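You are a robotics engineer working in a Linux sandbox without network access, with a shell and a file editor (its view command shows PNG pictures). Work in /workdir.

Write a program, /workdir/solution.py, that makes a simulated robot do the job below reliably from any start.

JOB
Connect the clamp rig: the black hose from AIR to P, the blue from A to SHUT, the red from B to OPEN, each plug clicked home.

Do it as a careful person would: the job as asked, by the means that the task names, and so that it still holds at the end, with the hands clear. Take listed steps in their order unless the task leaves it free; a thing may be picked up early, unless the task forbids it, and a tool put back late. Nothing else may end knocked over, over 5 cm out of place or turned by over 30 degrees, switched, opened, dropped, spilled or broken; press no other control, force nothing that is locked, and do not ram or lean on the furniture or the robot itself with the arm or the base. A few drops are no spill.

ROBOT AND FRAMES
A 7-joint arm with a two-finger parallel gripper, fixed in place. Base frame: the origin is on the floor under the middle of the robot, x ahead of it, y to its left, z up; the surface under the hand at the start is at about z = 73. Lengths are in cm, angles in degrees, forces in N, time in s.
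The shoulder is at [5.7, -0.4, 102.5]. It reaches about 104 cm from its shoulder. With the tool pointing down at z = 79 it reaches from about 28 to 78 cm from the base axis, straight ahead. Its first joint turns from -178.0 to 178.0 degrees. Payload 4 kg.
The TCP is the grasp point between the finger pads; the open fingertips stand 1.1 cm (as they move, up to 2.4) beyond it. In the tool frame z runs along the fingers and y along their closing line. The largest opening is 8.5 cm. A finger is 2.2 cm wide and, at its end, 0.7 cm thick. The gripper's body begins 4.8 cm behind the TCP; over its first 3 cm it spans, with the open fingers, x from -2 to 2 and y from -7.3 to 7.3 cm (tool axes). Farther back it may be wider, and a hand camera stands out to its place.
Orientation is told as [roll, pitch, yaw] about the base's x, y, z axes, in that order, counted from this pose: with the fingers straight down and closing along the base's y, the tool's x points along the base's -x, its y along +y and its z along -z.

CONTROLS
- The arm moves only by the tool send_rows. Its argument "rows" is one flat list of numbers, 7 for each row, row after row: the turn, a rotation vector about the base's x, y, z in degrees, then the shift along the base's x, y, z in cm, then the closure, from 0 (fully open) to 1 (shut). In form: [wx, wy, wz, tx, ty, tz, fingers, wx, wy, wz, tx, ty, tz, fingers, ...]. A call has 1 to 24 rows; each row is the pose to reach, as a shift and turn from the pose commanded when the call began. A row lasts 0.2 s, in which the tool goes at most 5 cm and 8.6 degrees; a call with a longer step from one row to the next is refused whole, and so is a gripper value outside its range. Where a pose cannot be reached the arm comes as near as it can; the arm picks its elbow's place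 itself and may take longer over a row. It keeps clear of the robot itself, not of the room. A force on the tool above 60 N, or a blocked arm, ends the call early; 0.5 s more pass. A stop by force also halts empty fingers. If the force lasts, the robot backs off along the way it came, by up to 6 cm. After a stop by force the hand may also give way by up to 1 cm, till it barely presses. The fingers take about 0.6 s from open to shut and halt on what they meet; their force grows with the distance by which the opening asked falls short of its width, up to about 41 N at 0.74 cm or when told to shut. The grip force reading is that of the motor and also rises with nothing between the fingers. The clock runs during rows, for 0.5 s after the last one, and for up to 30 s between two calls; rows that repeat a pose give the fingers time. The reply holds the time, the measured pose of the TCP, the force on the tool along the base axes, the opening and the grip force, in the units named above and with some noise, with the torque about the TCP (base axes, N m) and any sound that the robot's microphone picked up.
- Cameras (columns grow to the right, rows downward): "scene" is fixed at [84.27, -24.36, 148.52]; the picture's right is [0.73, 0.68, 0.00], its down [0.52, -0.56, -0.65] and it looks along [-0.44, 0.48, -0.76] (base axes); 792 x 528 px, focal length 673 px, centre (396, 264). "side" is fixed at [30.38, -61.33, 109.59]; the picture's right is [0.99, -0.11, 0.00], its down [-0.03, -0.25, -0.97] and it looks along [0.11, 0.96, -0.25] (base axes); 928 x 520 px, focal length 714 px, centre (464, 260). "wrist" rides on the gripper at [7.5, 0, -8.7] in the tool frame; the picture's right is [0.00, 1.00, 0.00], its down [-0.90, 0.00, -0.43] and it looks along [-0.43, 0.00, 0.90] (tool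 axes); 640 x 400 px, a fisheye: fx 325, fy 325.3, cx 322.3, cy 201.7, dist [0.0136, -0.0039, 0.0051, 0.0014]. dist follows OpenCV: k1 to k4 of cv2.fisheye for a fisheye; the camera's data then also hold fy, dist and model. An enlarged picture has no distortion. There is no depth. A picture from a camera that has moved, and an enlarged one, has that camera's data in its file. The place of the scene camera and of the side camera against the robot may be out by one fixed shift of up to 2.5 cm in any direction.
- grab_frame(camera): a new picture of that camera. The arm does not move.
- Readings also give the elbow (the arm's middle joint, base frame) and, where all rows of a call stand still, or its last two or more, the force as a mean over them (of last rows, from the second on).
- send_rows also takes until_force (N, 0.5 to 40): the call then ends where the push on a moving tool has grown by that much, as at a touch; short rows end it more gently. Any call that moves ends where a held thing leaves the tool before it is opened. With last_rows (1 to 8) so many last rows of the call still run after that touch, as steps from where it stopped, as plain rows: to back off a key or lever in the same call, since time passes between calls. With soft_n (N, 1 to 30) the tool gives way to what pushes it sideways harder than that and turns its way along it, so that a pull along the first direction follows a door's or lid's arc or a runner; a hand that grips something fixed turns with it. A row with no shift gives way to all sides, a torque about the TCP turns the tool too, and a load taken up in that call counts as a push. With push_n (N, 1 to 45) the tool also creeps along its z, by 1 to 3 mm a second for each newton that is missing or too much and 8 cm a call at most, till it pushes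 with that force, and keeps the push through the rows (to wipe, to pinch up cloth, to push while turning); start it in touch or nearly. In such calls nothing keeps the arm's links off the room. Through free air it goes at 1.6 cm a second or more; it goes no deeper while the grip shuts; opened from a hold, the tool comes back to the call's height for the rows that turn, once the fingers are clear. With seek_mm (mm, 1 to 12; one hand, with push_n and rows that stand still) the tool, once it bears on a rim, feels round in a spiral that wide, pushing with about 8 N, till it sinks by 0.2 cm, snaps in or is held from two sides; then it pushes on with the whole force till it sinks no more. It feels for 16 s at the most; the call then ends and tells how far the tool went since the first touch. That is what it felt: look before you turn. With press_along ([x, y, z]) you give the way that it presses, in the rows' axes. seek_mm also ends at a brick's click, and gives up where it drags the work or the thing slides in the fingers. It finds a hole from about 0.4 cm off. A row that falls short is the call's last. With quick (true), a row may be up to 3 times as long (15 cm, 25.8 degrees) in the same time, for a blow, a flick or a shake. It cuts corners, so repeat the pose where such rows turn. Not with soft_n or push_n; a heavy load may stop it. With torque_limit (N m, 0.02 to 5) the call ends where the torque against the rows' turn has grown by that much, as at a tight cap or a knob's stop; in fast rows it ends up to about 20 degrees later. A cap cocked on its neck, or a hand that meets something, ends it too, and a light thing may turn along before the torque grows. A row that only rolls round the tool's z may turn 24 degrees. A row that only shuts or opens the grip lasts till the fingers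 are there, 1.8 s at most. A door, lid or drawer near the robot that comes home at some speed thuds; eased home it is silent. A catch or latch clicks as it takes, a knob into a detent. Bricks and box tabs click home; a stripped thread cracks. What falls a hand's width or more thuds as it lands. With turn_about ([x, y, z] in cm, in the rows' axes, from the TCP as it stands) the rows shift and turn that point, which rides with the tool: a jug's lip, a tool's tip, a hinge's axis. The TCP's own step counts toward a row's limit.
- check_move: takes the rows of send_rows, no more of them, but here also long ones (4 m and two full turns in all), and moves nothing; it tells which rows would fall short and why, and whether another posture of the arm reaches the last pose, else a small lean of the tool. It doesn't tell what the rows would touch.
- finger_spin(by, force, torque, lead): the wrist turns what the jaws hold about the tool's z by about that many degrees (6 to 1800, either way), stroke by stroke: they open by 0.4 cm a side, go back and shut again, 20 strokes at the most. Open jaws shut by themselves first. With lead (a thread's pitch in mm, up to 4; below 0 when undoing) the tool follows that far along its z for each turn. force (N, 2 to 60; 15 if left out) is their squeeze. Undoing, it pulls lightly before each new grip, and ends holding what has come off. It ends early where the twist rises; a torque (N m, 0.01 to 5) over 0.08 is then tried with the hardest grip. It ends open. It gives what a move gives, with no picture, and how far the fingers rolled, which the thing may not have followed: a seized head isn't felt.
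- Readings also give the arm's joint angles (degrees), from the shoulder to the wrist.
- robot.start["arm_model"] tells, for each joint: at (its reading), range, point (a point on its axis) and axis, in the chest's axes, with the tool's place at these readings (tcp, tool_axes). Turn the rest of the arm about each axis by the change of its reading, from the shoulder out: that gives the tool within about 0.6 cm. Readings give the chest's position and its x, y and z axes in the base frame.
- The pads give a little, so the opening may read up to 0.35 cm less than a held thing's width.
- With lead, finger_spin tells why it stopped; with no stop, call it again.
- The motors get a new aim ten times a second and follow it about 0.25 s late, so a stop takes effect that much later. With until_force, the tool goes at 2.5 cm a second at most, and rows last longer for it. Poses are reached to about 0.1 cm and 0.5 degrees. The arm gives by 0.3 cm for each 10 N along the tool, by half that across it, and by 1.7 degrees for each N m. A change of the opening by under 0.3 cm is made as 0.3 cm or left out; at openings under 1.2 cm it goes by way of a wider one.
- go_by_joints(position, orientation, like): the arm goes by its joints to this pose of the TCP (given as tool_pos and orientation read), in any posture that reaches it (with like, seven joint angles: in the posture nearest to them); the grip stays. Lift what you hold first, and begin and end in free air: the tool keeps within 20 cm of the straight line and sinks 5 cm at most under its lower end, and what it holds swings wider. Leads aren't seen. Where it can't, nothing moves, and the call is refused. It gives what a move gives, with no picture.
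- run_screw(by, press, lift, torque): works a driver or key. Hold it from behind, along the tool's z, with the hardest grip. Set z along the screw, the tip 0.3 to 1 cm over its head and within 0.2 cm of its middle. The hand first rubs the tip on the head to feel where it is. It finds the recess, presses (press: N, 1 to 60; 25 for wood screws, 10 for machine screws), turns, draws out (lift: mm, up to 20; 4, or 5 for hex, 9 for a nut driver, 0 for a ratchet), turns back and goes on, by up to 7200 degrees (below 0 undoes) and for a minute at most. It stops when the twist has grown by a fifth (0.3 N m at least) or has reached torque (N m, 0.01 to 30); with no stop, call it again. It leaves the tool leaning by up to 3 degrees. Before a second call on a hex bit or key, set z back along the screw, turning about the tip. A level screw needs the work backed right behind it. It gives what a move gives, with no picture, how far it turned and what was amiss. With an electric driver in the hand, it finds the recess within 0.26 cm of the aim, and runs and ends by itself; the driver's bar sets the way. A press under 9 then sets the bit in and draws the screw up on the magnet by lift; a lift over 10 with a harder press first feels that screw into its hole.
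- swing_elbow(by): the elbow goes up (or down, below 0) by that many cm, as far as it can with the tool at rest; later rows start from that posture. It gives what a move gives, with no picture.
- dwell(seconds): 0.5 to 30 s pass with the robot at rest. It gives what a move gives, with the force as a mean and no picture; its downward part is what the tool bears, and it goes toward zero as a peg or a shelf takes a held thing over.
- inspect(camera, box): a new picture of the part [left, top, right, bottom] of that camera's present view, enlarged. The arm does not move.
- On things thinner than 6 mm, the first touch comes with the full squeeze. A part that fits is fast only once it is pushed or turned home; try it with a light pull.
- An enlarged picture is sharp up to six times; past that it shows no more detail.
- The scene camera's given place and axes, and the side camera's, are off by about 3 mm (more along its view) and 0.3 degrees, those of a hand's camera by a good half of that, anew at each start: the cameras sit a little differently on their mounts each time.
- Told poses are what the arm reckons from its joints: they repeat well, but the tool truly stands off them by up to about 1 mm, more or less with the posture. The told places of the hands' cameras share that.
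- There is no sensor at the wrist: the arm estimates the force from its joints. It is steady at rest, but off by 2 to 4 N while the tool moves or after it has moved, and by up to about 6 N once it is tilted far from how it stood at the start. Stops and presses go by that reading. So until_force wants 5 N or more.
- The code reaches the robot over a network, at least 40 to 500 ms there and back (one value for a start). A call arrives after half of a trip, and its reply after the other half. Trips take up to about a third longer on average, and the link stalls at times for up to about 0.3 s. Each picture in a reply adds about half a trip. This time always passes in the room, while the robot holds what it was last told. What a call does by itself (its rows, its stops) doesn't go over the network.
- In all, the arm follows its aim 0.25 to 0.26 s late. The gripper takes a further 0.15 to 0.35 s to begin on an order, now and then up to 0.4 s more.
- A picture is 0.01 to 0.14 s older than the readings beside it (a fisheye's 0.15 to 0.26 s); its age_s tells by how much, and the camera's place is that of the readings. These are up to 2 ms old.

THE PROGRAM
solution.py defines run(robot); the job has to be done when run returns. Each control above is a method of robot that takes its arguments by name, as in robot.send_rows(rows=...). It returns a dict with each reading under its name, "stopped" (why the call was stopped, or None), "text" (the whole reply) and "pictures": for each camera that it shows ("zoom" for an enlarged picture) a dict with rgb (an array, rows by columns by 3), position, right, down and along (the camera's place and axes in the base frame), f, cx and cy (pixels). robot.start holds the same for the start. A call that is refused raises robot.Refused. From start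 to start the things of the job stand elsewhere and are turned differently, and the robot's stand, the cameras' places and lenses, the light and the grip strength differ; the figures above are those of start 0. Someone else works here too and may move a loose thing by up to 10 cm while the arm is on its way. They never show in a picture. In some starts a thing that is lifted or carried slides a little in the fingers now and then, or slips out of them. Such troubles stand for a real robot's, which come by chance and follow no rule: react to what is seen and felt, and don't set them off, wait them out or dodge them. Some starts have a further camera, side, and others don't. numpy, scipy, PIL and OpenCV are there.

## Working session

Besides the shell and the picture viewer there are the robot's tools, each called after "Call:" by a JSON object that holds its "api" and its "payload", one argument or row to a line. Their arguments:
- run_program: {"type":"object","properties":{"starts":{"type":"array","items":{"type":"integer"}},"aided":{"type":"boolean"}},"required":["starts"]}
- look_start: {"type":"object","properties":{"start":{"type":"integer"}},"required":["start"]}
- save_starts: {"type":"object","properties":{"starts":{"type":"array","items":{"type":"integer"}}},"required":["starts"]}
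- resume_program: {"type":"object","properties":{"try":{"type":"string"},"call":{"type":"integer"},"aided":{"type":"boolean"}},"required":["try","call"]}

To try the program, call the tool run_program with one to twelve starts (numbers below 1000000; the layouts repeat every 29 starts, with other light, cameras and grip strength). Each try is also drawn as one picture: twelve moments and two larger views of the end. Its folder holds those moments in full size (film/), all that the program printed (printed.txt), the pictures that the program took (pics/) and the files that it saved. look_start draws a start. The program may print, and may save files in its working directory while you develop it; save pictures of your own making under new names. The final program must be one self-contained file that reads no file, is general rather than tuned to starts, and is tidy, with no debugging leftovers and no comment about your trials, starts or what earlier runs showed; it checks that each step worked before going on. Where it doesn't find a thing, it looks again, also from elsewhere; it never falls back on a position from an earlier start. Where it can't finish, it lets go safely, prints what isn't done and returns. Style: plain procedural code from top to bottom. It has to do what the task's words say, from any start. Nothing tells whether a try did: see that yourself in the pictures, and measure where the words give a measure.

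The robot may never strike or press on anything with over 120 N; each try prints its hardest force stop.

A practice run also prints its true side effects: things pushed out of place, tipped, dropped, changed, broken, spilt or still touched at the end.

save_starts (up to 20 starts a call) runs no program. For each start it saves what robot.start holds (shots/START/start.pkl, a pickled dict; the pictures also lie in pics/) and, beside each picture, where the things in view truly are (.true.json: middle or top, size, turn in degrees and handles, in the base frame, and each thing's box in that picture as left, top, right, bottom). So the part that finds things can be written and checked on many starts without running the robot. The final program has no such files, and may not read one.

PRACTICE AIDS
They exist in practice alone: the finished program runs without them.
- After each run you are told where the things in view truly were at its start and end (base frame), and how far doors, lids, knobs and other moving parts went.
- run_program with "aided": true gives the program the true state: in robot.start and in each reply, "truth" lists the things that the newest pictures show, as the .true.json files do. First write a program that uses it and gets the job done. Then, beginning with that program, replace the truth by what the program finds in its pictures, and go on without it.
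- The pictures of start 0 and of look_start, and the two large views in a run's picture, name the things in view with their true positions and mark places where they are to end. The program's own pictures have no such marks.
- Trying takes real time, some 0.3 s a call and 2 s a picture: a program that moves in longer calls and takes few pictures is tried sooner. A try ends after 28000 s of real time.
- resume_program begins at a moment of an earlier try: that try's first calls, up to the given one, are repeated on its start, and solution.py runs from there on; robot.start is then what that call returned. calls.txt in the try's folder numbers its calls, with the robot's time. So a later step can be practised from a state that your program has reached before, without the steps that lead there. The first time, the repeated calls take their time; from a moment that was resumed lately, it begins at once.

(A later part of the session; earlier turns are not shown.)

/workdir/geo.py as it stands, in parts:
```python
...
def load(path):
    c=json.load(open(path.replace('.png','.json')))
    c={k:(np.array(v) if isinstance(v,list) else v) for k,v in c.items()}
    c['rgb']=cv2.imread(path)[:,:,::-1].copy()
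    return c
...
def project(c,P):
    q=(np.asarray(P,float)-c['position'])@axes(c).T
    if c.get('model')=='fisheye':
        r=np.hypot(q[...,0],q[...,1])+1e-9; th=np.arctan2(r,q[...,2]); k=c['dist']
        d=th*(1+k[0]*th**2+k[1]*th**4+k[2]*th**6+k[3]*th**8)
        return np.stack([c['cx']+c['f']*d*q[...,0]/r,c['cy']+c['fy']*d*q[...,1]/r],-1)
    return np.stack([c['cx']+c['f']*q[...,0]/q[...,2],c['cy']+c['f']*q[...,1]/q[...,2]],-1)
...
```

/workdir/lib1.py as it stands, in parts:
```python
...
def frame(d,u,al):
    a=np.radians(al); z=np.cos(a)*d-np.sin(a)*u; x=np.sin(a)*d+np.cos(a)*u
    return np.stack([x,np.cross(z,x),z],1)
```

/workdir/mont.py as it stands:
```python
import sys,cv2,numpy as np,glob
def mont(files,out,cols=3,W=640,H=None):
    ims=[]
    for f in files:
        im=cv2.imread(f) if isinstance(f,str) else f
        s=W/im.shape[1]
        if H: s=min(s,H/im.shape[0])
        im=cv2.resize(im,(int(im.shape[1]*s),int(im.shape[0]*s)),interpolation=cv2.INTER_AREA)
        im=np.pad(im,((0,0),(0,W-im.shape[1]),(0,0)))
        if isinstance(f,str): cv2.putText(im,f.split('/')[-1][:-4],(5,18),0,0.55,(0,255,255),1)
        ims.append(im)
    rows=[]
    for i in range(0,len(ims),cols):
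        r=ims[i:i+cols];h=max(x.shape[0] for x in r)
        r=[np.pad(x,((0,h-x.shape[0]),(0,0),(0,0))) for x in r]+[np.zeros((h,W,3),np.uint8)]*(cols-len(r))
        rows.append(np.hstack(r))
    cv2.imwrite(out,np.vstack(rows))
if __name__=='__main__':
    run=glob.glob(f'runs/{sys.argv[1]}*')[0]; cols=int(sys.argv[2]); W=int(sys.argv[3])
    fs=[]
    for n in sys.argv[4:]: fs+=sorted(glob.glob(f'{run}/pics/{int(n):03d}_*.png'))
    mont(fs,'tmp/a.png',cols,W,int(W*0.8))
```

```bash
mkdir -p /workdir/src; cd /workdir/src; cat > a_head.py <<'EOF'
"""Connect the clamp rig: black hose AIR-P, blue hose A-SHUT, red hose B-OPEN.

Lengths are in cm, angles in degrees.  A pose is (position, 3x3 axes).  A plug is
(centre of its body, unit axis towards its tip).
"""
import cv2
import numpy as np
from scipy import ndimage
from scipy.spatial.transform import Rotation

HOSES = [("black", "AIR", "P"), ("blue", "A", "SHUT"), ("red", "B", "OPEN")]
TABLE_Z = 73.0
UP = np.array([0.0, 0.0, 1.0])
TOOL_DOWN = np.diag([-1.0, 1.0, -1.0])

# The rig in its own frame, whose origin lies on the table under the middle of the plate.
SOCKETS = {"AIR": (-9.97, -0.8, 6.0), "P": (-2.65, -5.1, 6.0), "A": (2.15, -5.1, 6.0),
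           "SHUT": (-3.85, 5.15, 6.6), "B": (6.95, -5.1, 6.0), "OPEN": (5.15, 5.1, 6.6)}
PLATE = (13.5, 9.5, 1.0)
BLOCKS = [(-4.9, 9.15, -6.85, -3.35, 4.5), (9.2, 11.7, -6.7, -3.7, 4.2), (11.7, 14.0, -6.4, -4.0, 4.0),
          (-12.2, -7.7, -2.6, 8.0, 4.5), (-11.9, -7.9, 3.2, 7.2, 7.3), (-5.25, 6.55, 3.2, 7.1, 5.2),
          (6.6, 10.0, 3.6, 6.6, 4.3), (11.3, 13.3, 3.1, 6.8, 4.6)]

# Turned parts: rings (place along the axis, radius) and cylinders (from, to, radius).
PLUG_RINGS = [(2.5, 0.22), (2.05, 0.3), (1.8, 0.3), (1.3, 0.3), (1.3, 0.62), (1.22, 0.7),
              (-1.22, 0.7), (-1.3, 0.62), (-1.3, 0.45), (-1.92, 0.45), (-2.0, 0.38)]
PLUG_CYLINDERS = [(1.3, 2.4, 0.3), (-1.22, 1.22, 0.7), (-1.92, -1.3, 0.45)]
SOCKET_RINGS = [(0.0, 0.36), (0.0, 0.425), (0.0, 0.68), (-0.07, 0.75)]
SOCKET_CYLINDERS = [(-0.9, -0.07, 0.75)]
PLUG_TIP, PLUG_FRONT, PLUG_REAR = 2.5, 1.3, -2.0
HOSE_LENGTH = 32.0


# ---------------------------------------------------------------- geometry

def unit(v):
    return v / (np.linalg.norm(v, axis=-1, keepdims=True) + 1e-12)


def dot(a, b):
    return np.sum(a * b, axis=-1, keepdims=True)


def turn(vector):
    return Rotation.from_rotvec(vector, degrees=True).as_matrix()


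def heading(angle):
    angle = np.radians(angle)
    return np.stack([np.cos(angle), np.sin(angle), np.zeros_like(angle)], -1)


def bearing(v):
    return np.degrees(np.arctan2(v[..., 1], v[..., 0]))


def wrap(angle):
    return (angle + 180) % 360 - 180


def angle_between(a, b):
    return np.degrees(np.arccos(np.clip(dot(unit(a), unit(b))[..., 0], -1, 1)))


def across(axis):
    """Two unit vectors at right angles to the axis and to each other."""
    first = unit(np.cross(axis, UP if abs(axis[2]) < 0.8 else [1.0, 0, 0]))
    return first, np.cross(axis, first)


def ramp(x, low, high):
    return np.clip((x - low) / (high - low), 0, 1)


def on_rig(rig, points):
    """Points of the rig's frame in the base frame; rig is (x, y, z, yaw)."""
    return rig[:3] + np.asarray(points, float) @ turn(rig[3] * UP).T


def maximise(score, spread, rounds=10, count=200):
    """Cross-entropy search round zero.  score rates rows of parameters."""
    rng = np.random.default_rng(0)
    best, mean, shape = np.zeros(len(spread)), np.zeros(len(spread)), np.diag(np.square(spread))
    for _ in range(rounds):
        tries = np.vstack([best, mean, rng.multivariate_normal(mean, shape, count)])
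        marks = score(tries)
        elite = tries[np.argsort(-marks)[:count // 8]]
        best, steps = elite[0], elite - mean
        mean, shape = elite.mean(0), 0.2 * shape + 0.8 * steps.T @ steps / len(elite)
    return best, marks.max()


EOF
cat > b_vision.py <<'EOF'
# ---------------------------------------------------------------- pictures

def view_of(picture, distance):
    """A picture with its camera and its colour maps, for things at about this distance."""
    u, _, vt = np.linalg.svd(np.array([picture[k] for k in ("right", "down", "along")], float))
    scale = picture["f"] / distance
    view = {"eye": np.array(picture["position"], float), "axes": u @ vt, "scale": scale,
            "focal": np.array([picture["f"], picture.get("fy", picture["f"])]),
            "centre": np.array([picture["cx"], picture["cy"]]),
            "dist": picture["dist"] if picture.get("model") == "fisheye" else None}
    log = np.log(cv2.GaussianBlur(picture["rgb"].astype(np.float32), (0, 0), 0.7) + 8)
    r, g, b = cv2.split(log)
    red = ramp(r - g, 0.45, 0.8) * ramp(g - b, 0.75, 0.5)
    blue = ramp(b - r, 0.3, 0.7) * ramp(b - g, 0.0, 0.12)
    brass = ramp(g - b, 0.22, 0.5) * ramp(r - g, -0.05, 0.08) * (1 - red)
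    light = log.max(2)
    size = 2 * int(1.3 * scale) + 1
    around = cv2.morphologyEx(blur(light, 0.1 * scale), cv2.MORPH_CLOSE, np.ones((size, size), np.uint8))
    black = ramp(around - light, 0.12, 0.5) * (1 - red) * (1 - blue) * (1 - brass)
    view.update(red=red, blue=blue, black=black, brass=brass, log=log)
    return view


def blur(image, sigma):
    return cv2.GaussianBlur(image, (0, 0), max(sigma, 0.3))


def project(view, points):
    q = (points - view["eye"]) @ view["axes"].T
    if view["dist"] is None:
        gain = 1 / np.maximum(q[..., 2], 1e-3)
    else:
        radius = np.hypot(q[..., 0], q[..., 1]) + 1e-9
        theta = np.arctan2(radius, q[..., 2])
        gain = theta * np.polyval([*view["dist"][::-1], 1], theta ** 2) / radius
    return view["centre"] + view["focal"] * q[..., :2] * gain[..., None]


def sample(view, image, points, outside=0.0):
    """The image's values where the points show."""
    pixels = project(view, points).astype(np.float32).reshape(-1, 2)
    count = len(pixels)
    pixels = np.vstack([pixels, np.zeros((-count % 1024, 2), np.float32)]).reshape(-1, 1024, 2)
    values = cv2.remap(image, pixels.clip(-9, 9999), None, cv2.INTER_LINEAR, borderValue=(outside,) * 3)
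    return values.reshape(-1, *image.shape[2:])[:count].reshape(*points.shape[:-1], *image.shape[2:])


def facing(view, centres, axes):
    """For turned parts: the frames (axis, towards the camera, sideways) and the view's slope."""
    sight = view["eye"] - centres
    along = dot(sight, axes)
    near = sight - along * axes
    slope = along / (np.linalg.norm(near, axis=-1, keepdims=True) + 1e-6)
    near = unit(near)
    return np.stack([axes, near, np.cross(axes, near)], -2), slope


def edge_model(rings, cylinders):
    """Points and tangents on the edges of a turned part, in the frame of facing()."""
    points, tangents = [], []
    for place, radius in rings:
        count = 2 * int(13 * radius + 2)
        for phi in (np.arange(count) + 0.5) * 2 * np.pi / count:
            points.append((place, radius * np.cos(phi), radius * np.sin(phi)))
            tangents.append((0, -np.sin(phi), np.cos(phi)))
    for start, end, radius in cylinders:
        for place in np.arange(start + 0.1, end, 0.22):
            points += [(place, 0.03 * radius, radius), (place, 0.03 * radius, -radius)]
            tangents += [(1, 0, 0)] * 2
    return np.array(points), np.array(tangents, float), cylinders


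PLUG_EDGES = edge_model(PLUG_RINGS, PLUG_CYLINDERS)
SOCKET_EDGES = edge_model(SOCKET_RINGS, SOCKET_CYLINDERS)


def edge_score(view, model, centres, axes, gap):
    """Mean contrast across the visible edges of a turned part, for each of its poses."""
    points, tangents, cylinders = model
    if gap not in view:
        view[gap] = blur(view["log"], 0.8 * gap * view["scale"])
    frames, slope = facing(view, centres, axes)
    spots = centres[..., None, :] + points @ frames
    normals = gap * unit(np.cross(tangents @ frames, spots - view["eye"]))
    step = sample(view, view[gap], spots + normals, np.nan) - sample(view, view[gap], spots - normals, np.nan)
    contrast = np.tanh(np.nan_to_num(np.linalg.norm(step, axis=-1)))
    place, near, side = points.T
    for start, end, radius in cylinders:
        half = np.sqrt(np.maximum((radius - 0.03) ** 2 - side ** 2, 0))
        enter, leave = np.maximum(-half - near, 0), half - near
        ends = place + slope * enter, place + slope * leave
        depth = np.minimum(np.maximum(*ends) - start, end - np.minimum(*ends))
        contrast *= 1 - (leave > enter) * ramp(depth, 0.0, 0.05)
    return contrast.mean(-1)


def plug_template():
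    """Rows of (along, near, side, weight of the hose's colour, weight of brass)."""
    patches = [((-1.1, -0.4, 0.4, 1.1), (-0.45, 0, 0.45), 0.7, 1.0, 0.0),
               ((-1.0, 0.0, 1.0), (-1.0, 1.0), 0.0, -0.7, 0.0),
               ((-1.55, -1.8), (-0.25, 0, 0.25), 0.45, -0.3, 0.7),
               ((-1.75,), (-0.85, 0.85), 0.0, -0.2, -0.3),
               ((-2.4, -3.0), (0,), 0.3, 0.3, -0.2),
               ((-2.7,), (-0.75, 0.75), 0.0, -0.2, 0.0),
               ((1.9, 2.3), (0,), 0.3, -0.3, 0.0)]
    return np.array([(place, np.sqrt(max(radius ** 2 - side ** 2, 0)), side,
                      colour / len(places) / len(sides), brass / len(places) / len(sides))
                     for places, sides, radius, colour, brass in patches
                     for place in places for side in sides])


PLUG_TEMPLATE = plug_template()


def colour_score(views, colour, centres, axes):
    """How much the colours look like a plug (0 to 2), for each pose."""
    total = 0
    for view in views:
        if (colour, "pair") not in view:
            view[colour, "pair"] = blur(np.dstack([view[colour], view["brass"]]), 0.08 * view["scale"])
        spots = centres[..., None, :] + PLUG_TEMPLATE[:, :3] @ facing(view, centres, axes)[0]
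        total = total + np.sum(sample(view, view[colour, "pair"], spots) * PLUG_TEMPLATE[:, 3:], (-1, -2))
    return total / len(views)


def fit_plug(views, colour, plug, fine):
    """The pose near this one that fits best, by colours or (fine) by edges too, and its colour score."""
    first, second = across(plug[1])

    def poses(x):
        return plug[0] + x[..., :3], unit(plug[1] + x[..., 3:4] * first + x[..., 4:5] * second)

    def score(x):
        mark = colour_score(views, colour, *poses(x))
        if fine:
            mark = mark + 12 * np.mean([edge_score(v, PLUG_EDGES, *poses(x), 0.05) for v in views], 0)
        return mark

    spread = [0.08] * 3 + [0.05] * 2 if fine else [0.3] * 3 + [0.15] * 2
    plug = poses(maximise(score, spread, 8, 160)[0])
    return plug, colour_score(views, colour, *plug)


def find_plugs(views, colour, middle, reach, floor):
    """The plugs of this colour that the views agree on within reach of middle, best first."""
    steps = np.arange(-reach, reach + 0.1, 0.5)
    grid = np.stack(np.meshgrid(middle[0] + steps, middle[1] + steps,
                                floor + np.arange(0.7, 11, 0.5), indexing="ij"), -1)
    votes = 0
    for view in views:
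        size = 2 * int(1.8 * view["scale"]) + 1
        near_brass = cv2.dilate(blur(view["brass"], 0.2 * view["scale"]), np.ones((size, size), np.uint8))
        votes = votes + sample(view, blur(view[colour], 0.5 * view["scale"]) * (0.6 + 0.4 * near_brass), grid)
    peaks = votes == ndimage.maximum_filter(votes, 3)
    seeds = grid[peaks][np.argsort(-votes[peaks])[:60]]
    order = np.arange(130)
    rise = 0.35 - 1.35 * (order + 0.5) / len(order)
    axes = heading(137.5 * order) * np.sqrt(1 - rise ** 2)[:, None] + rise[:, None] * UP
    axes = np.repeat(axes, 3, 0)
    shifts = np.tile([-0.55, 0, 0.55], len(order))[:, None] * axes
    guesses = []
    for seed in seeds:
        marks = colour_score(views, colour, seed + shifts, axes)
        guesses.append((marks.max(), seed + shifts[marks.argmax()], axes[marks.argmax()]))
    fits = [fit_plug(views, colour, guess[1:], False) for guess in sorted(guesses, key=lambda g: -g[0])[:8]]
    plugs = []
    for plug, mark in sorted(fits, key=lambda fit: -fit[1]):
        if mark > 0.95 and all(np.linalg.norm(plug[0] - other[0]) > 1.3 for other in plugs):
            plugs.append(fit_plug(views, colour, plug, True)[0])
    return plugs[:2]


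def socket_spots(view):
    """A map that is high on brass patches of a socket's size."""
    if "spots" not in view:
        view["spots"] = blur(view["brass"], 0.5 * view["scale"]) - blur(view["brass"], 1.6 * view["scale"])
    return view["spots"]


def rig_score(views, rigs):
    """How well all six sockets fall on brass, for each row of rig poses."""
    tops = rig_sockets(rigs) - 0.5 * UP
    found = np.mean([sample(view, socket_spots(view), tops) for view in views], 0)
    return np.sqrt(found.clip(0, 0.4) / 0.4).mean(-1)


def rig_sockets(rigs):
    axes = Rotation.from_euler("z", rigs[:, 3:], degrees=True).as_matrix()
    return rigs[:, None, :3] + np.array(list(SOCKETS.values())) @ axes.transpose(0, 2, 1)


def search_rig(views, middle, reach):
    """The rig's rough pose within reach of middle, from the pattern of its sockets, and its score."""
    steps = np.arange(-reach - 12, reach + 12, 0.4)
    grid = np.stack(np.meshgrid(middle[0] + steps, middle[1] + steps, [TABLE_Z + 5.7], indexing="ij"), -1)[:, :, 0]
    found = np.mean([sample(view, socket_spots(view), grid) for view in views], 0)
    found = np.sqrt(blur(found, 1.0).clip(0, 0.3))
    guesses = []
    for yaw in range(0, 360, 3):
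        cells = np.rint(on_rig(np.array([0, 0, 0, yaw]), list(SOCKETS.values()))[:, :2] / 0.4).astype(int)
        total = sum(np.roll(found, -cell, (0, 1)) for cell in cells)
        place = grid.reshape(-1, 3)[total.argmax()]
        guesses.append((total.max(), np.array([place[0], place[1], TABLE_Z, yaw])))
    rig = max(guesses, key=lambda guess: guess[0])[1]
    shift, mark = maximise(lambda x: rig_score(views, rig + x), [0.3, 0.3, 0.3, 2.0])
    return rig + shift, mark


def fit_rig(views, rig):
    """The rig's pose near this one that fits the edges of its sockets best."""
    for gap, spread in ((0.12, 0.2), (0.04, 0.05)):
        def score(x):
            tops = rig_sockets(rig + x)
            return sum(edge_score(view, SOCKET_EDGES, tops, UP + 0 * tops, gap).mean(-1) for view in views)

        rig = rig + maximise(score, [spread, spread, spread, 5 * spread], 7, 120)[0]
    return rig


EOF
cd ..; cat > dev.py <<'EOF'
import numpy as np,cv2,json,glob,os,sys,time,pickle
from mont import mont
src=''.join(open(f).read() for f in sorted(glob.glob('/workdir/src/[a-y]_*.py')))
exec(compile(src,'src','exec'))
import geo
def pic(run,n):
    f=glob.glob(f'/workdir/runs/{run}*/pics/{n:03d}_*.png')[0]; return geo.load(f)
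def overlay(p,items,crop=None,up=1):
    v=view_of(p,30); im=cv2.cvtColor(p['rgb'],cv2.COLOR_RGB2BGR)
    im=cv2.resize(im,None,fx=up,fy=up,interpolation=cv2.INTER_CUBIC); allp=[]
    for model,c,a in items:
        fr,sl=facing(v,c[None],a[None]); pts=model[0]; vis=np.ones(len(pts),bool); place,near,side=pts.T
        for s0,s1,r in model[2]:
            half=np.sqrt(np.maximum((r-.03)**2-side**2,0)); en,le=np.maximum(-half-near,0),half-near
            e=place+sl[0]*en,place+sl[0]*le; d=np.minimum(np.maximum(*e)-s0,s1-np.minimum(*e)); vis&=~((le>en)&(d>0.025))
        uv=(project(v,c+pts[vis]@fr[0])+0.5)*up-0.5; allp.append(uv)
        for q in uv: cv2.circle(im,tuple(np.clip(np.rint(q*4),-9999,99999).astype(int).tolist()),4,(0,255,0),-1,cv2.LINE_AA,2)
    if crop and allp:
        m=np.vstack(allp); m=((m.min(0)+m.max(0))/2).astype(int); im=cv2.getRectSubPix(im,(crop,crop),(float(m[0]),float(m[1])))
    return im
def desc(pl):
    c,a=pl; return f"{(c+0.25*a).round(2)} yaw {wrap(bearing(a)-90):.1f} tilt {angle_between(a,-UP):.1f}"
EOF
cat > t5.py <<'EOF'
from dev import *
ims=[]
for col,ns,mid in (('black',(5,7,10),(49,21)),('blue',(60,62,64),(40,28)),('red',(118,120,123),(38,35)),('black',(32,34,37),(47,6)),('blue',(89,91,94),(51,0))):
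    ps=[pic('009',n) for n in ns]; t=time.time(); vs=[view_of(p,33) for p in ps]
    pl=find_plugs(vs,col,mid,12,73); print(col,round(time.time()-t,1),'s')
    for q in pl: print('  ',desc(q),[round(float(colour_score([v],col,*q)),2) for v in vs])
    ims+=[overlay(p,[(PLUG_EDGES,*q) for q in pl],500,1.5) for p in ps]
mont(ims,'tmp/a.png',5,400)
EOF
python3 t5.py
```

```text
black 0.8 s
   [49.49 18.87 73.42] yaw -95.3 tilt 89.3 [1.26, 1.55, 1.42]
   [45.96 19.49 73.12] yaw 73.9 tilt 77.6 [1.19, 1.29, 1.18]
blue 1.0 s
   [40.16 29.84 73.61] yaw 92.0 tilt 90.3 [1.9, 1.91, 1.75]
   [40.21 25.77 73.8 ] yaw 96.5 tilt 98.8 [1.79, 1.86, 1.63]
red 1.0 s
   [37.37 37.38 73.52] yaw 109.6 tilt 89.8 [1.95, 1.95, 1.82]
   [38.71 33.32 73.72] yaw 116.8 tilt 98.1 [1.89, 1.95, 1.76]
black 0.5 s
   [53.24  8.3  79.83] yaw -35.6 tilt 1.6 [1.11, 1.67, 1.57]
blue 0.7 s
   [51.17  0.17 76.26] yaw -168.4 tilt 15.1 [1.82, 1.84, 1.88]
   [45.8  -2.32 79.89] yaw 154.2 tilt 1.0 [0.95, 1.44, 1.75]
```

View /workdir/tmp/a.png

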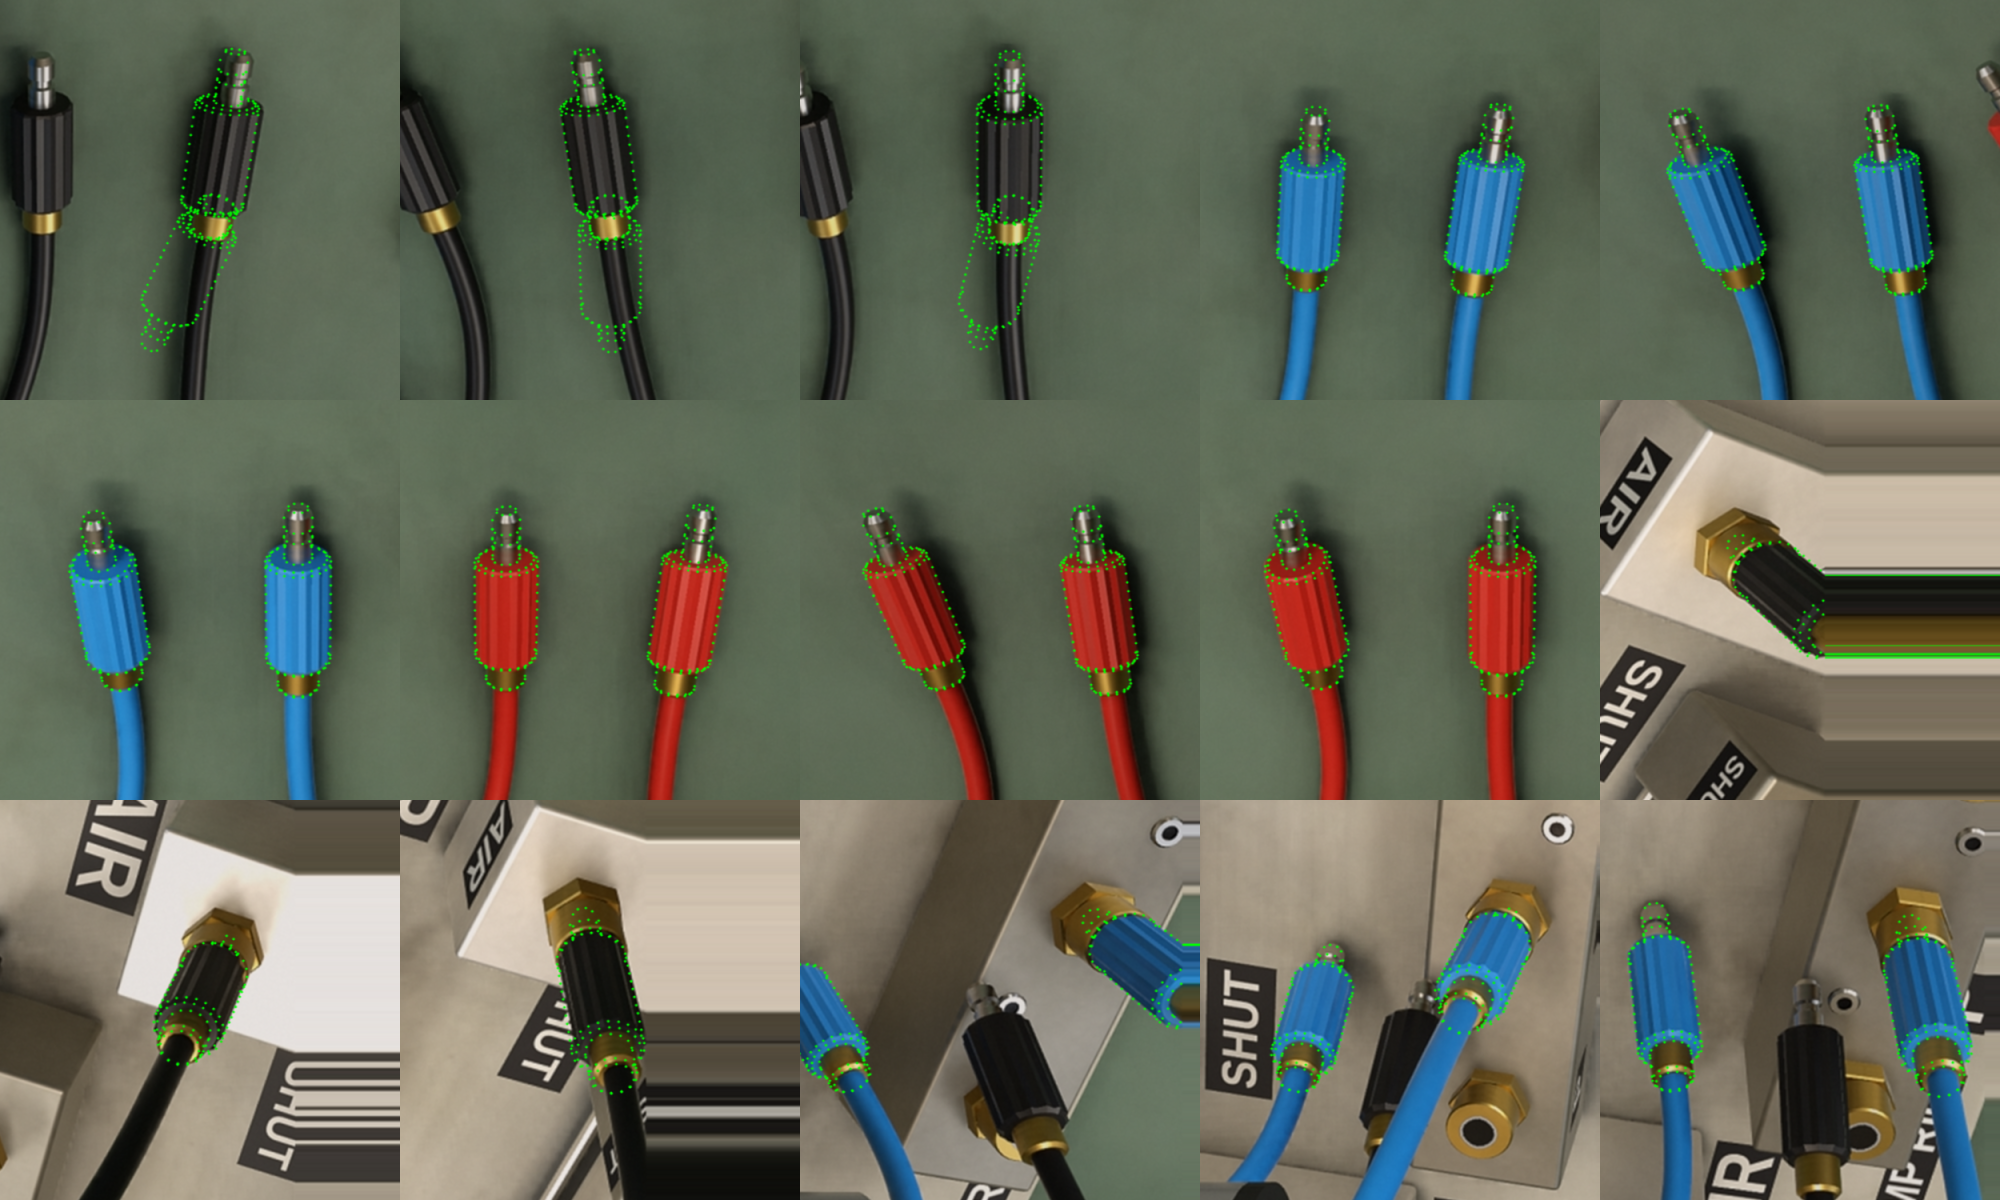

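```bash
cd /workdir; cat > t6.py <<'EOF'
from dev import *
ims=[]
for n in (5,10,32,37,39):
    p=pic('009',n); v=view_of(p,33)
    ims+=[cv2.cvtColor(p['rgb'],cv2.COLOR_RGB2BGR),(np.dstack([v['black'],v['black']+v['brass'],v['black']+v['brass']]).clip(0,1)*255).astype(np.uint8)]
mont(ims,'tmp/a.png',4,420)
for n,pts in ((5,[(138,330),(130,330),(145,330),(170,330),(200,330),(290,330),(135,450),(152,450),(400,100)]),(37,[(335,360),(320,360),(345,360),(400,420),(300,280)])):
    v=view_of(pic('009',n),33); print(v['scale'])
    for u,w in pts: x=v['log'][w,u]; print((u,w),np.exp(x).round()-8,round(x[0]-x[1],2),round(x[1]-x[2],2))
EOF
python3 t6.py
```

```text
38.17878787878788
(138, 330) [67. 65. 64.] 0.02 0.02
(130, 330) [15. 15. 15.] 0.02 0.0
(145, 330) [36. 35. 34.] 0.02 0.03
(170, 330) [74. 84. 68.] -0.11 0.19
(200, 330) [82. 95. 77.] -0.13 0.19
(290, 330) [34. 33. 30.] 0.03 0.07
(135, 450) [36. 35. 36.] 0.02 -0.02
(152, 450) [81. 93. 75.] -0.13 0.2
(400, 100) [104. 116.  95.] -0.1 0.19
48.93939393939394
(335, 360) [21. 21. 17.] 0.03 0.14
(320, 360) [22. 23. 20.] -0.03 0.11
(345, 360) [27. 24. 20.] 0.08 0.16
(400, 420) [74. 66. 51.] 0.11 0.23
(300, 280) [171. 160. 142.] 0.06 0.11
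```

View /workdir/tmp/a.png

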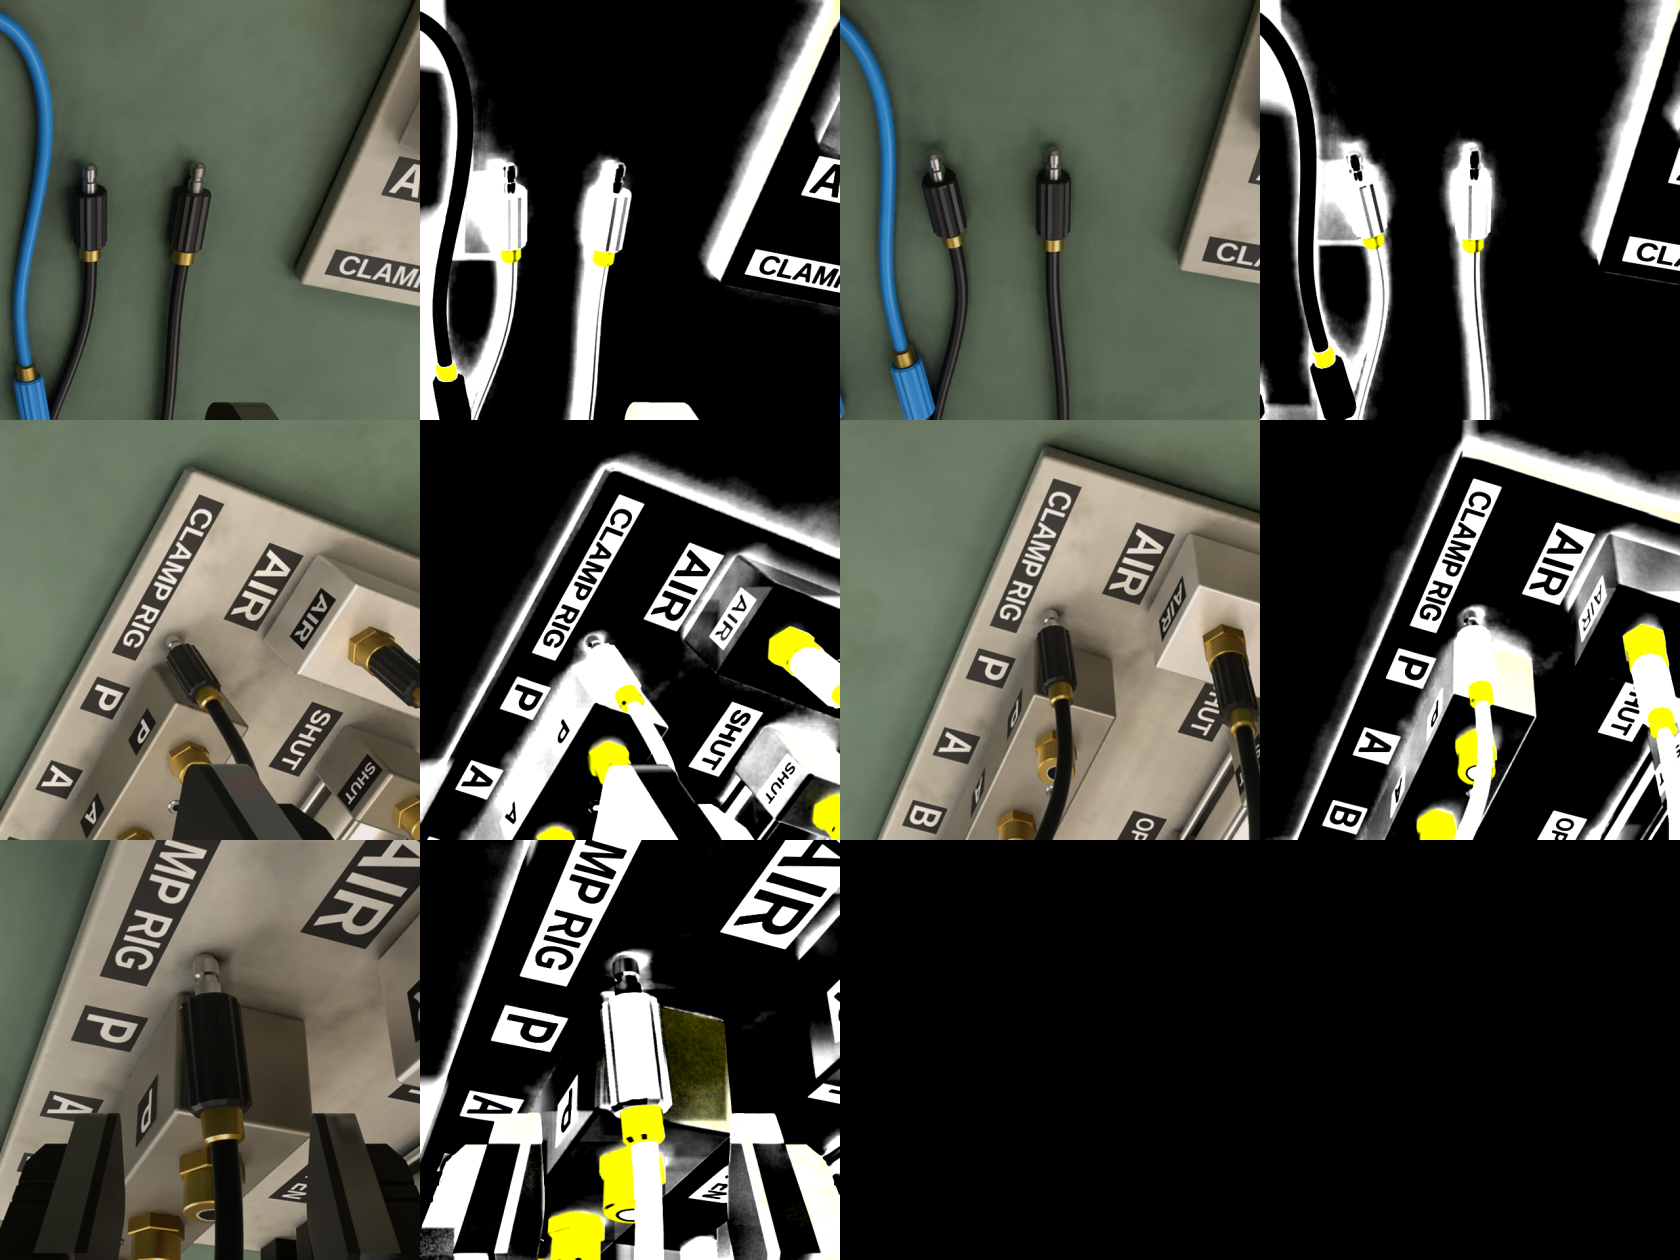

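```bash
cd /workdir; python3 - <<'EOF'
import re
s=open('src/b_vision.py').read()
a=s.index("    light = log.max(2)"); b=s.index("    view.update(red=red")
s=s[:a]+'''    light = log.max(2)
    green = ramp(g - (r + b) / 2, 0.04, 0.14)
    black = ramp(np.float32(np.percentile(light[::4, ::4], 65)) - light, 0.1, 1.2) ** 0.8
    black *= (1 - 0.8 * green) * (1 - red) * (1 - blue) * (1 - brass)
'''+s[b:]
a=s.index("def find_plugs"); b=s.index("def socket_spots")
s=s[:a]+'''def find_plugs(views, colour, middle, reach, floor):
    """The plugs of this colour that the views agree on within reach of middle, best first."""
    steps = np.arange(-reach, reach + 0.1, 0.4)
    grid = np.stack(np.meshgrid(middle[0] + steps, middle[1] + steps,
                                floor + np.arange(0.6, 12, 0.4), indexing="ij"), -1)
    votes = 0
    for view in views:
        size = 2 * int(1.5 * view["scale"]) + 1
        beside = cv2.dilate(blur(view[colour], 0.4 * view["scale"]), np.ones((size, size), np.uint8))
        ferrules = blur(view["brass"], 0.3 * view["scale"]) - 0.8 * blur(view["brass"], 0.8 * view["scale"])
        votes = votes + sample(view, np.sqrt((ferrules * beside).clip(0, 0.25)), grid)
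    votes = ndimage.gaussian_filter(votes, 0.5)
    peaks = (votes == ndimage.maximum_filter(votes, 3)) & (votes > 0)
    order = np.arange(300)
    rise = 0.45 - 1.45 * (order + 0.5) / len(order)
    axes = heading(137.5 * order) * np.sqrt(1 - rise ** 2)[:, None] + rise[:, None] * UP
    guesses = []
    for ferrule in grid[peaks][np.argsort(-votes[peaks])[:60]]:
        centres = ferrule - PLUG_FERRULE * axes
        marks = colour_score(views, colour, centres, axes) - 2 * ramp(centres[:, 2], floor + 0.3, floor - 0.5)
        guesses.append((marks.max(), centres[marks.argmax()], axes[marks.argmax()]))
    fits = [fit_plug(views, colour, guess[1:]) for guess in sorted(guesses, key=lambda g: -g[0])[:6]]
    plugs = []
    for plug, mark in sorted(fits, key=lambda fit: -fit[1]):
        if DEBUG: print('      cand', desc(plug), round(mark, 2), round(float(colour_score(views, colour, *plug)), 2))
        if mark > SURE and all(axis_gap(plug, other) > 1.0 for other in plugs):
            plugs.append(plug)
    return plugs[:2]


def axis_gap(plug, other):
    """The least distance between the axes of two plugs."""
    places = np.linspace(PLUG_REAR, PLUG_FRONT, 9)[:, None]
    return np.linalg.norm((plug[0] + places * plug[1])[:, None] - (other[0] + places * other[1]), axis=-1).min()


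'''+s[b:]
a=s.index("def fit_plug"); b=s.index("def find_plugs")
s=s[:a]+'''def plug_score(views, colour, centres, axes):
    """How much colours and edges together look like a plug, for each pose."""
    edges = np.mean([edge_score(view, PLUG_EDGES, centres, axes, 0.05) for view in views], 0)
    return colour_score(views, colour, centres, axes) + 6 * edges


def fit_plug(views, colour, plug):
    """The pose near this one that fits best, first by colours and then by edges too, and its score."""
    for score, shift, tilt in ((colour_score, 0.25, 0.12), (plug_score, 0.1, 0.05)):
        first, second = across(plug[1])

        def poses(x):
            return plug[0] + x[..., :3], unit(plug[1] + x[..., 3:4] * first + x[..., 4:5] * second)

        best, mark = maximise(lambda x: score(views, colour, *poses(x)), [shift] * 3 + [tilt] * 2, 9, 160)
        plug = poses(best)
    return plug, mark


'''+s[b:]
open('src/b_vision.py','w').write(s)
s=open('src/a_head.py').read()
s=s.replace("PLUG_TIP, PLUG_FRONT, PLUG_REAR = 2.5, 1.3, -2.0","PLUG_TIP, PLUG_FRONT, PLUG_FERRULE, PLUG_REAR = 2.5, 1.3, -1.7, -2.0\nSURE = 1.9\nDEBUG = False")
open('src/a_head.py','w').write(s)
EOF
sed -i 's/^from dev import \*/from dev import *\nimport dev; dev.DEBUG=True/' t5.py; python3 t5.py
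```

```text
      cand [50.06 23.12 73.74] yaw -88.4 tilt 97.5 3.41 1.33
      cand [49.55 18.83 73.55] yaw -95.6 tilt 88.7 3.39 1.38
      cand [51.74 20.53 78.52] yaw -90.3 tilt 102.2 1.81 0.75
      cand [42.31 23.96 73.59] yaw -174.1 tilt 95.8 1.64 0.65
      cand [50.51 17.24 77.57] yaw -63.5 tilt 36.9 1.25 0.42
      cand [53.38 21.59 81.53] yaw -94.6 tilt 82.7 1.24 0.47
black 1.8 s
   [50.06 23.12 73.74] yaw -88.4 tilt 97.5 [1.31, 1.45, 1.23]
   [49.55 18.83 73.55] yaw -95.6 tilt 88.7 [1.48, 1.4, 1.26]
      cand [40.15 29.84 73.61] yaw 92.1 tilt 90.0 3.9 1.86
      cand [40.21 25.77 73.8 ] yaw 96.5 tilt 98.8 3.75 1.76
      cand [40.37 29.85 73.58] yaw -87.5 tilt 85.0 2.39 0.95
      cand [38.12 28.09 78.57] yaw 92.7 tilt 102.1 2.15 1.13
      cand [38.02 31.68 78.64] yaw 85.0 tilt 102.9 1.4 0.61
      cand [36.83 26.52 81.3 ] yaw 96.7 tilt 74.8 1.22 0.59
blue 1.6 s
   [40.15 29.84 73.61] yaw 92.1 tilt 90.0 [1.9, 1.91, 1.76]
   [40.21 25.77 73.8 ] yaw 96.5 tilt 98.8 [1.79, 1.86, 1.63]
      cand [37.37 37.38 73.52] yaw 109.7 tilt 89.9 3.82 1.91
      cand [38.71 33.32 73.72] yaw 116.8 tilt 98.1 3.8 1.87
      cand [37.81 37.55 73.55] yaw -70.2 tilt 93.5 2.53 0.82
      cand [39.14 33.54 73.64] yaw -61.7 tilt 86.7 2.49 0.77
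      cand [36.02 34.93 78.44] yaw 114.8 tilt 98.7 2.17 1.17
      cand [35.14 33.17 81.4 ] yaw 112.9 tilt 73.9 1.22 0.59
red 1.6 s
   [37.37 37.38 73.52] yaw 109.7 tilt 89.9 [1.95, 1.95, 1.82]
   [38.71 33.32 73.72] yaw 116.8 tilt 98.1 [1.89, 1.95, 1.76]
      cand [46.86  6.09 76.23] yaw 33.0 tilt 12.7 3.48 1.49
      cand [53.24  8.3  79.84] yaw -36.1 tilt 1.6 3.13 1.29
      cand [53.61  7.31 78.75] yaw -163.0 tilt 114.5 2.27 0.85
      cand [46.89  5.88 75.32] yaw 46.7 tilt 83.8 1.71 0.63
      cand [53.54  9.11 79.95] yaw -22.8 tilt 112.3 1.69 0.69
      cand [45.86  1.94 75.47] yaw 86.0 tilt 43.5 1.67 0.62
black 1.7 s
   [46.86  6.09 76.23] yaw 33.0 tilt 12.7 [1.57, 1.41, 1.49]
   [53.24  8.3  79.84] yaw -36.1 tilt 1.6 [1.03, 1.45, 1.4]
      cand [51.17  0.17 76.26] yaw -168.7 tilt 15.2 3.85 1.85
      cand [45.79 -2.32 79.9 ] yaw 147.1 tilt 1.3 3.12 1.39
      cand [45.6  -1.46 79.47] yaw 20.0 tilt 131.4 2.25 1.06
      cand [48.13 -3.67 82.81] yaw 170.1 tilt 37.3 1.82 0.67
      cand [48.71  3.34 75.75] yaw -84.7 tilt 67.6 1.71 0.68
      cand [45.45 -2.86 79.58] yaw 146.3 tilt 115.7 1.36 0.74
blue 1.6 s
   [51.17  0.17 76.26] yaw -168.7 tilt 15.2 [1.82, 1.85, 1.88]
   [45.79 -2.32 79.9 ] yaw 147.1 tilt 1.3 [0.96, 1.47, 1.76]
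```

```bash
cd /workdir; cat >> src/b_vision.py <<'EOF'
def held_pose(tool, x):
    """The plug for rows of (x, y, z, pitch, swing) in the tool's frame."""
    pitch, swing = np.radians(x[..., 3]), np.radians(x[..., 4])
    axes = unit(np.stack([np.sin(pitch), swing, np.cos(pitch)], -1))
    return tool[0] + x[..., :3] @ tool[1].T, axes @ tool[1].T


def fit_held(view, colour, hold):
    """How the plug sits between the pads, as for held_pose(), and its score; hold is what is expected."""
    def score(x, gap):
        poses = held_pose(view["tool"], x)
        return colour_score([view], colour, *poses) + 12 * edge_score(view, PLUG_EDGES, *poses, gap)

    fits = []
    places = np.stack(np.meshgrid(np.arange(-2.2, 1.3, 0.17), [hold[1]], np.arange(0.2, 3.4, 0.17)), -1).reshape(-1, 3)
    for pitch in hold[3] + np.array([0, -12, 12, -26, 26, -42, 42]):
        tries = np.column_stack([places, np.full(len(places), pitch), np.zeros(len(places))])
        start = tries[score(tries, 0.12).argmax()]
        shift, mark = maximise(lambda x: score(start + x, 0.06), [0.15, 0.08, 0.15, 4, 0.5], 6, 120)
        fits.append((mark - 0.003 * abs(pitch - hold[3]), start + shift))
    start = max(fits, key=lambda fit: fit[0])[1]
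    shift, mark = maximise(lambda x: score(start + x, 0.025), [0.08, 0.02, 0.08, 3, 0.5], 14, 200)
    return start + shift, mark


EOF
cat >> dev.py <<'EOF'
_s0=pickle.load(open('/workdir/shots/0/start.pkl','rb'))
_R0=Rotation.from_euler('xyz',_s0['orientation'],degrees=True).as_matrix()@TOOL_DOWN
_v0=view_of(_s0['pictures']['wrist'],30); MOUNT=(_R0.T@(_v0['eye']-_s0['tool_pos']),_v0['axes']@_R0)
def tview(p,d=13.5):
    v=view_of(p,d); R=v['axes'].T@MOUNT[1]; v['tool']=(v['eye']-R@MOUNT[0],R); return v
EOF
cat > t7.py <<'EOF'
from dev import *
ims=[]
for run,n,col,al,tr in (('009',22,'black',45,''),('009',24,'black',45,'53.3,8.3,82.3 t1'),('009',47,'black',32,''),('009',50,'black',32,'47.0,2.5,82.2 t12'),('009',78,'blue',45,'45.7, -2.0, 89.3 t1'),('009',81,'blue',45,'45.6,-2.1,82.4 t1'),('009',104,'blue',32,'57.2, 1.4, 89.5 t33'),('009',106,'blue',32,'57.1,0.8,82.8 t33')):
    p=pic(run,n); v=tview(p); t=time.time(); h,m=fit_held(v,col,np.array([-0.7,0,2,al,0.])); q=held_pose(v['tool'],h)
    print(n,h.round(2),round(m,2),desc(q),'|',tr,round(time.time()-t,1))
    ims.append(overlay(p,[(PLUG_EDGES,*q)],int(v['scale']*5.4*1.5),1.5))
ims=[np.clip(255*(i/255.)**0.6,0,255).astype(np.uint8)[:,i.shape[1]//5:-i.shape[1]//5] for i in ims]
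mont(ims,'tmp/a.png',4,450)
EOF
python3 t7.py
```

```text
22 [-6.700e-01  4.000e-02  2.360e+00  5.376e+01  1.230e+00] 6.62 [53.19  8.1  88.97] yaw -3.9 tilt 8.8 |  0.6
24 [-4.200e-01 -2.000e-02  2.020e+00  5.377e+01 -2.300e-01] 6.55 [53.31  8.56 82.13] yaw 5.7 tilt 8.7 | 53.3,8.3,82.3 t1 0.5
47 [-1.000e-02  7.000e-02  1.920e+00  5.344e+01  1.460e+00] 6.4 [47.09  2.6  88.86] yaw 29.9 tilt 21.7 |  0.6
50 [ 1.700e-01 -4.000e-02  1.630e+00  5.475e+01 -1.790e+00] 6.6 [46.73  2.86 82.28] yaw 38.2 tilt 22.6 | 47.0,2.5,82.2 t12 0.5
78 [-8.900e-01  2.000e-02  2.190e+00  4.428e+01 -2.500e-01] 6.86 [45.67 -1.91 89.2 ] yaw 10.3 tilt 0.7 | 45.7, -2.0, 89.3 t1 0.5
81 [-7.000e-01  1.000e-02  2.010e+00  5.071e+01 -5.500e-01] 6.98 [45.65 -2.34 82.29] yaw -168.5 tilt 5.6 | 45.6,-2.1,82.4 t1 0.5
104 [-4.600e-01 -4.000e-02  2.250e+00  5.412e+01 -1.180e+00] 5.71 [57.19  1.22 89.43] yaw -167.4 tilt 22.2 | 57.2, 1.4, 89.5 t33 0.5
106 [-5.600e-01  1.000e-02  2.380e+00  5.493e+01 -2.970e+00] 6.34 [57.12  0.73 82.71] yaw -163.6 tilt 22.7 | 57.1,0.8,82.8 t33 0.5
```

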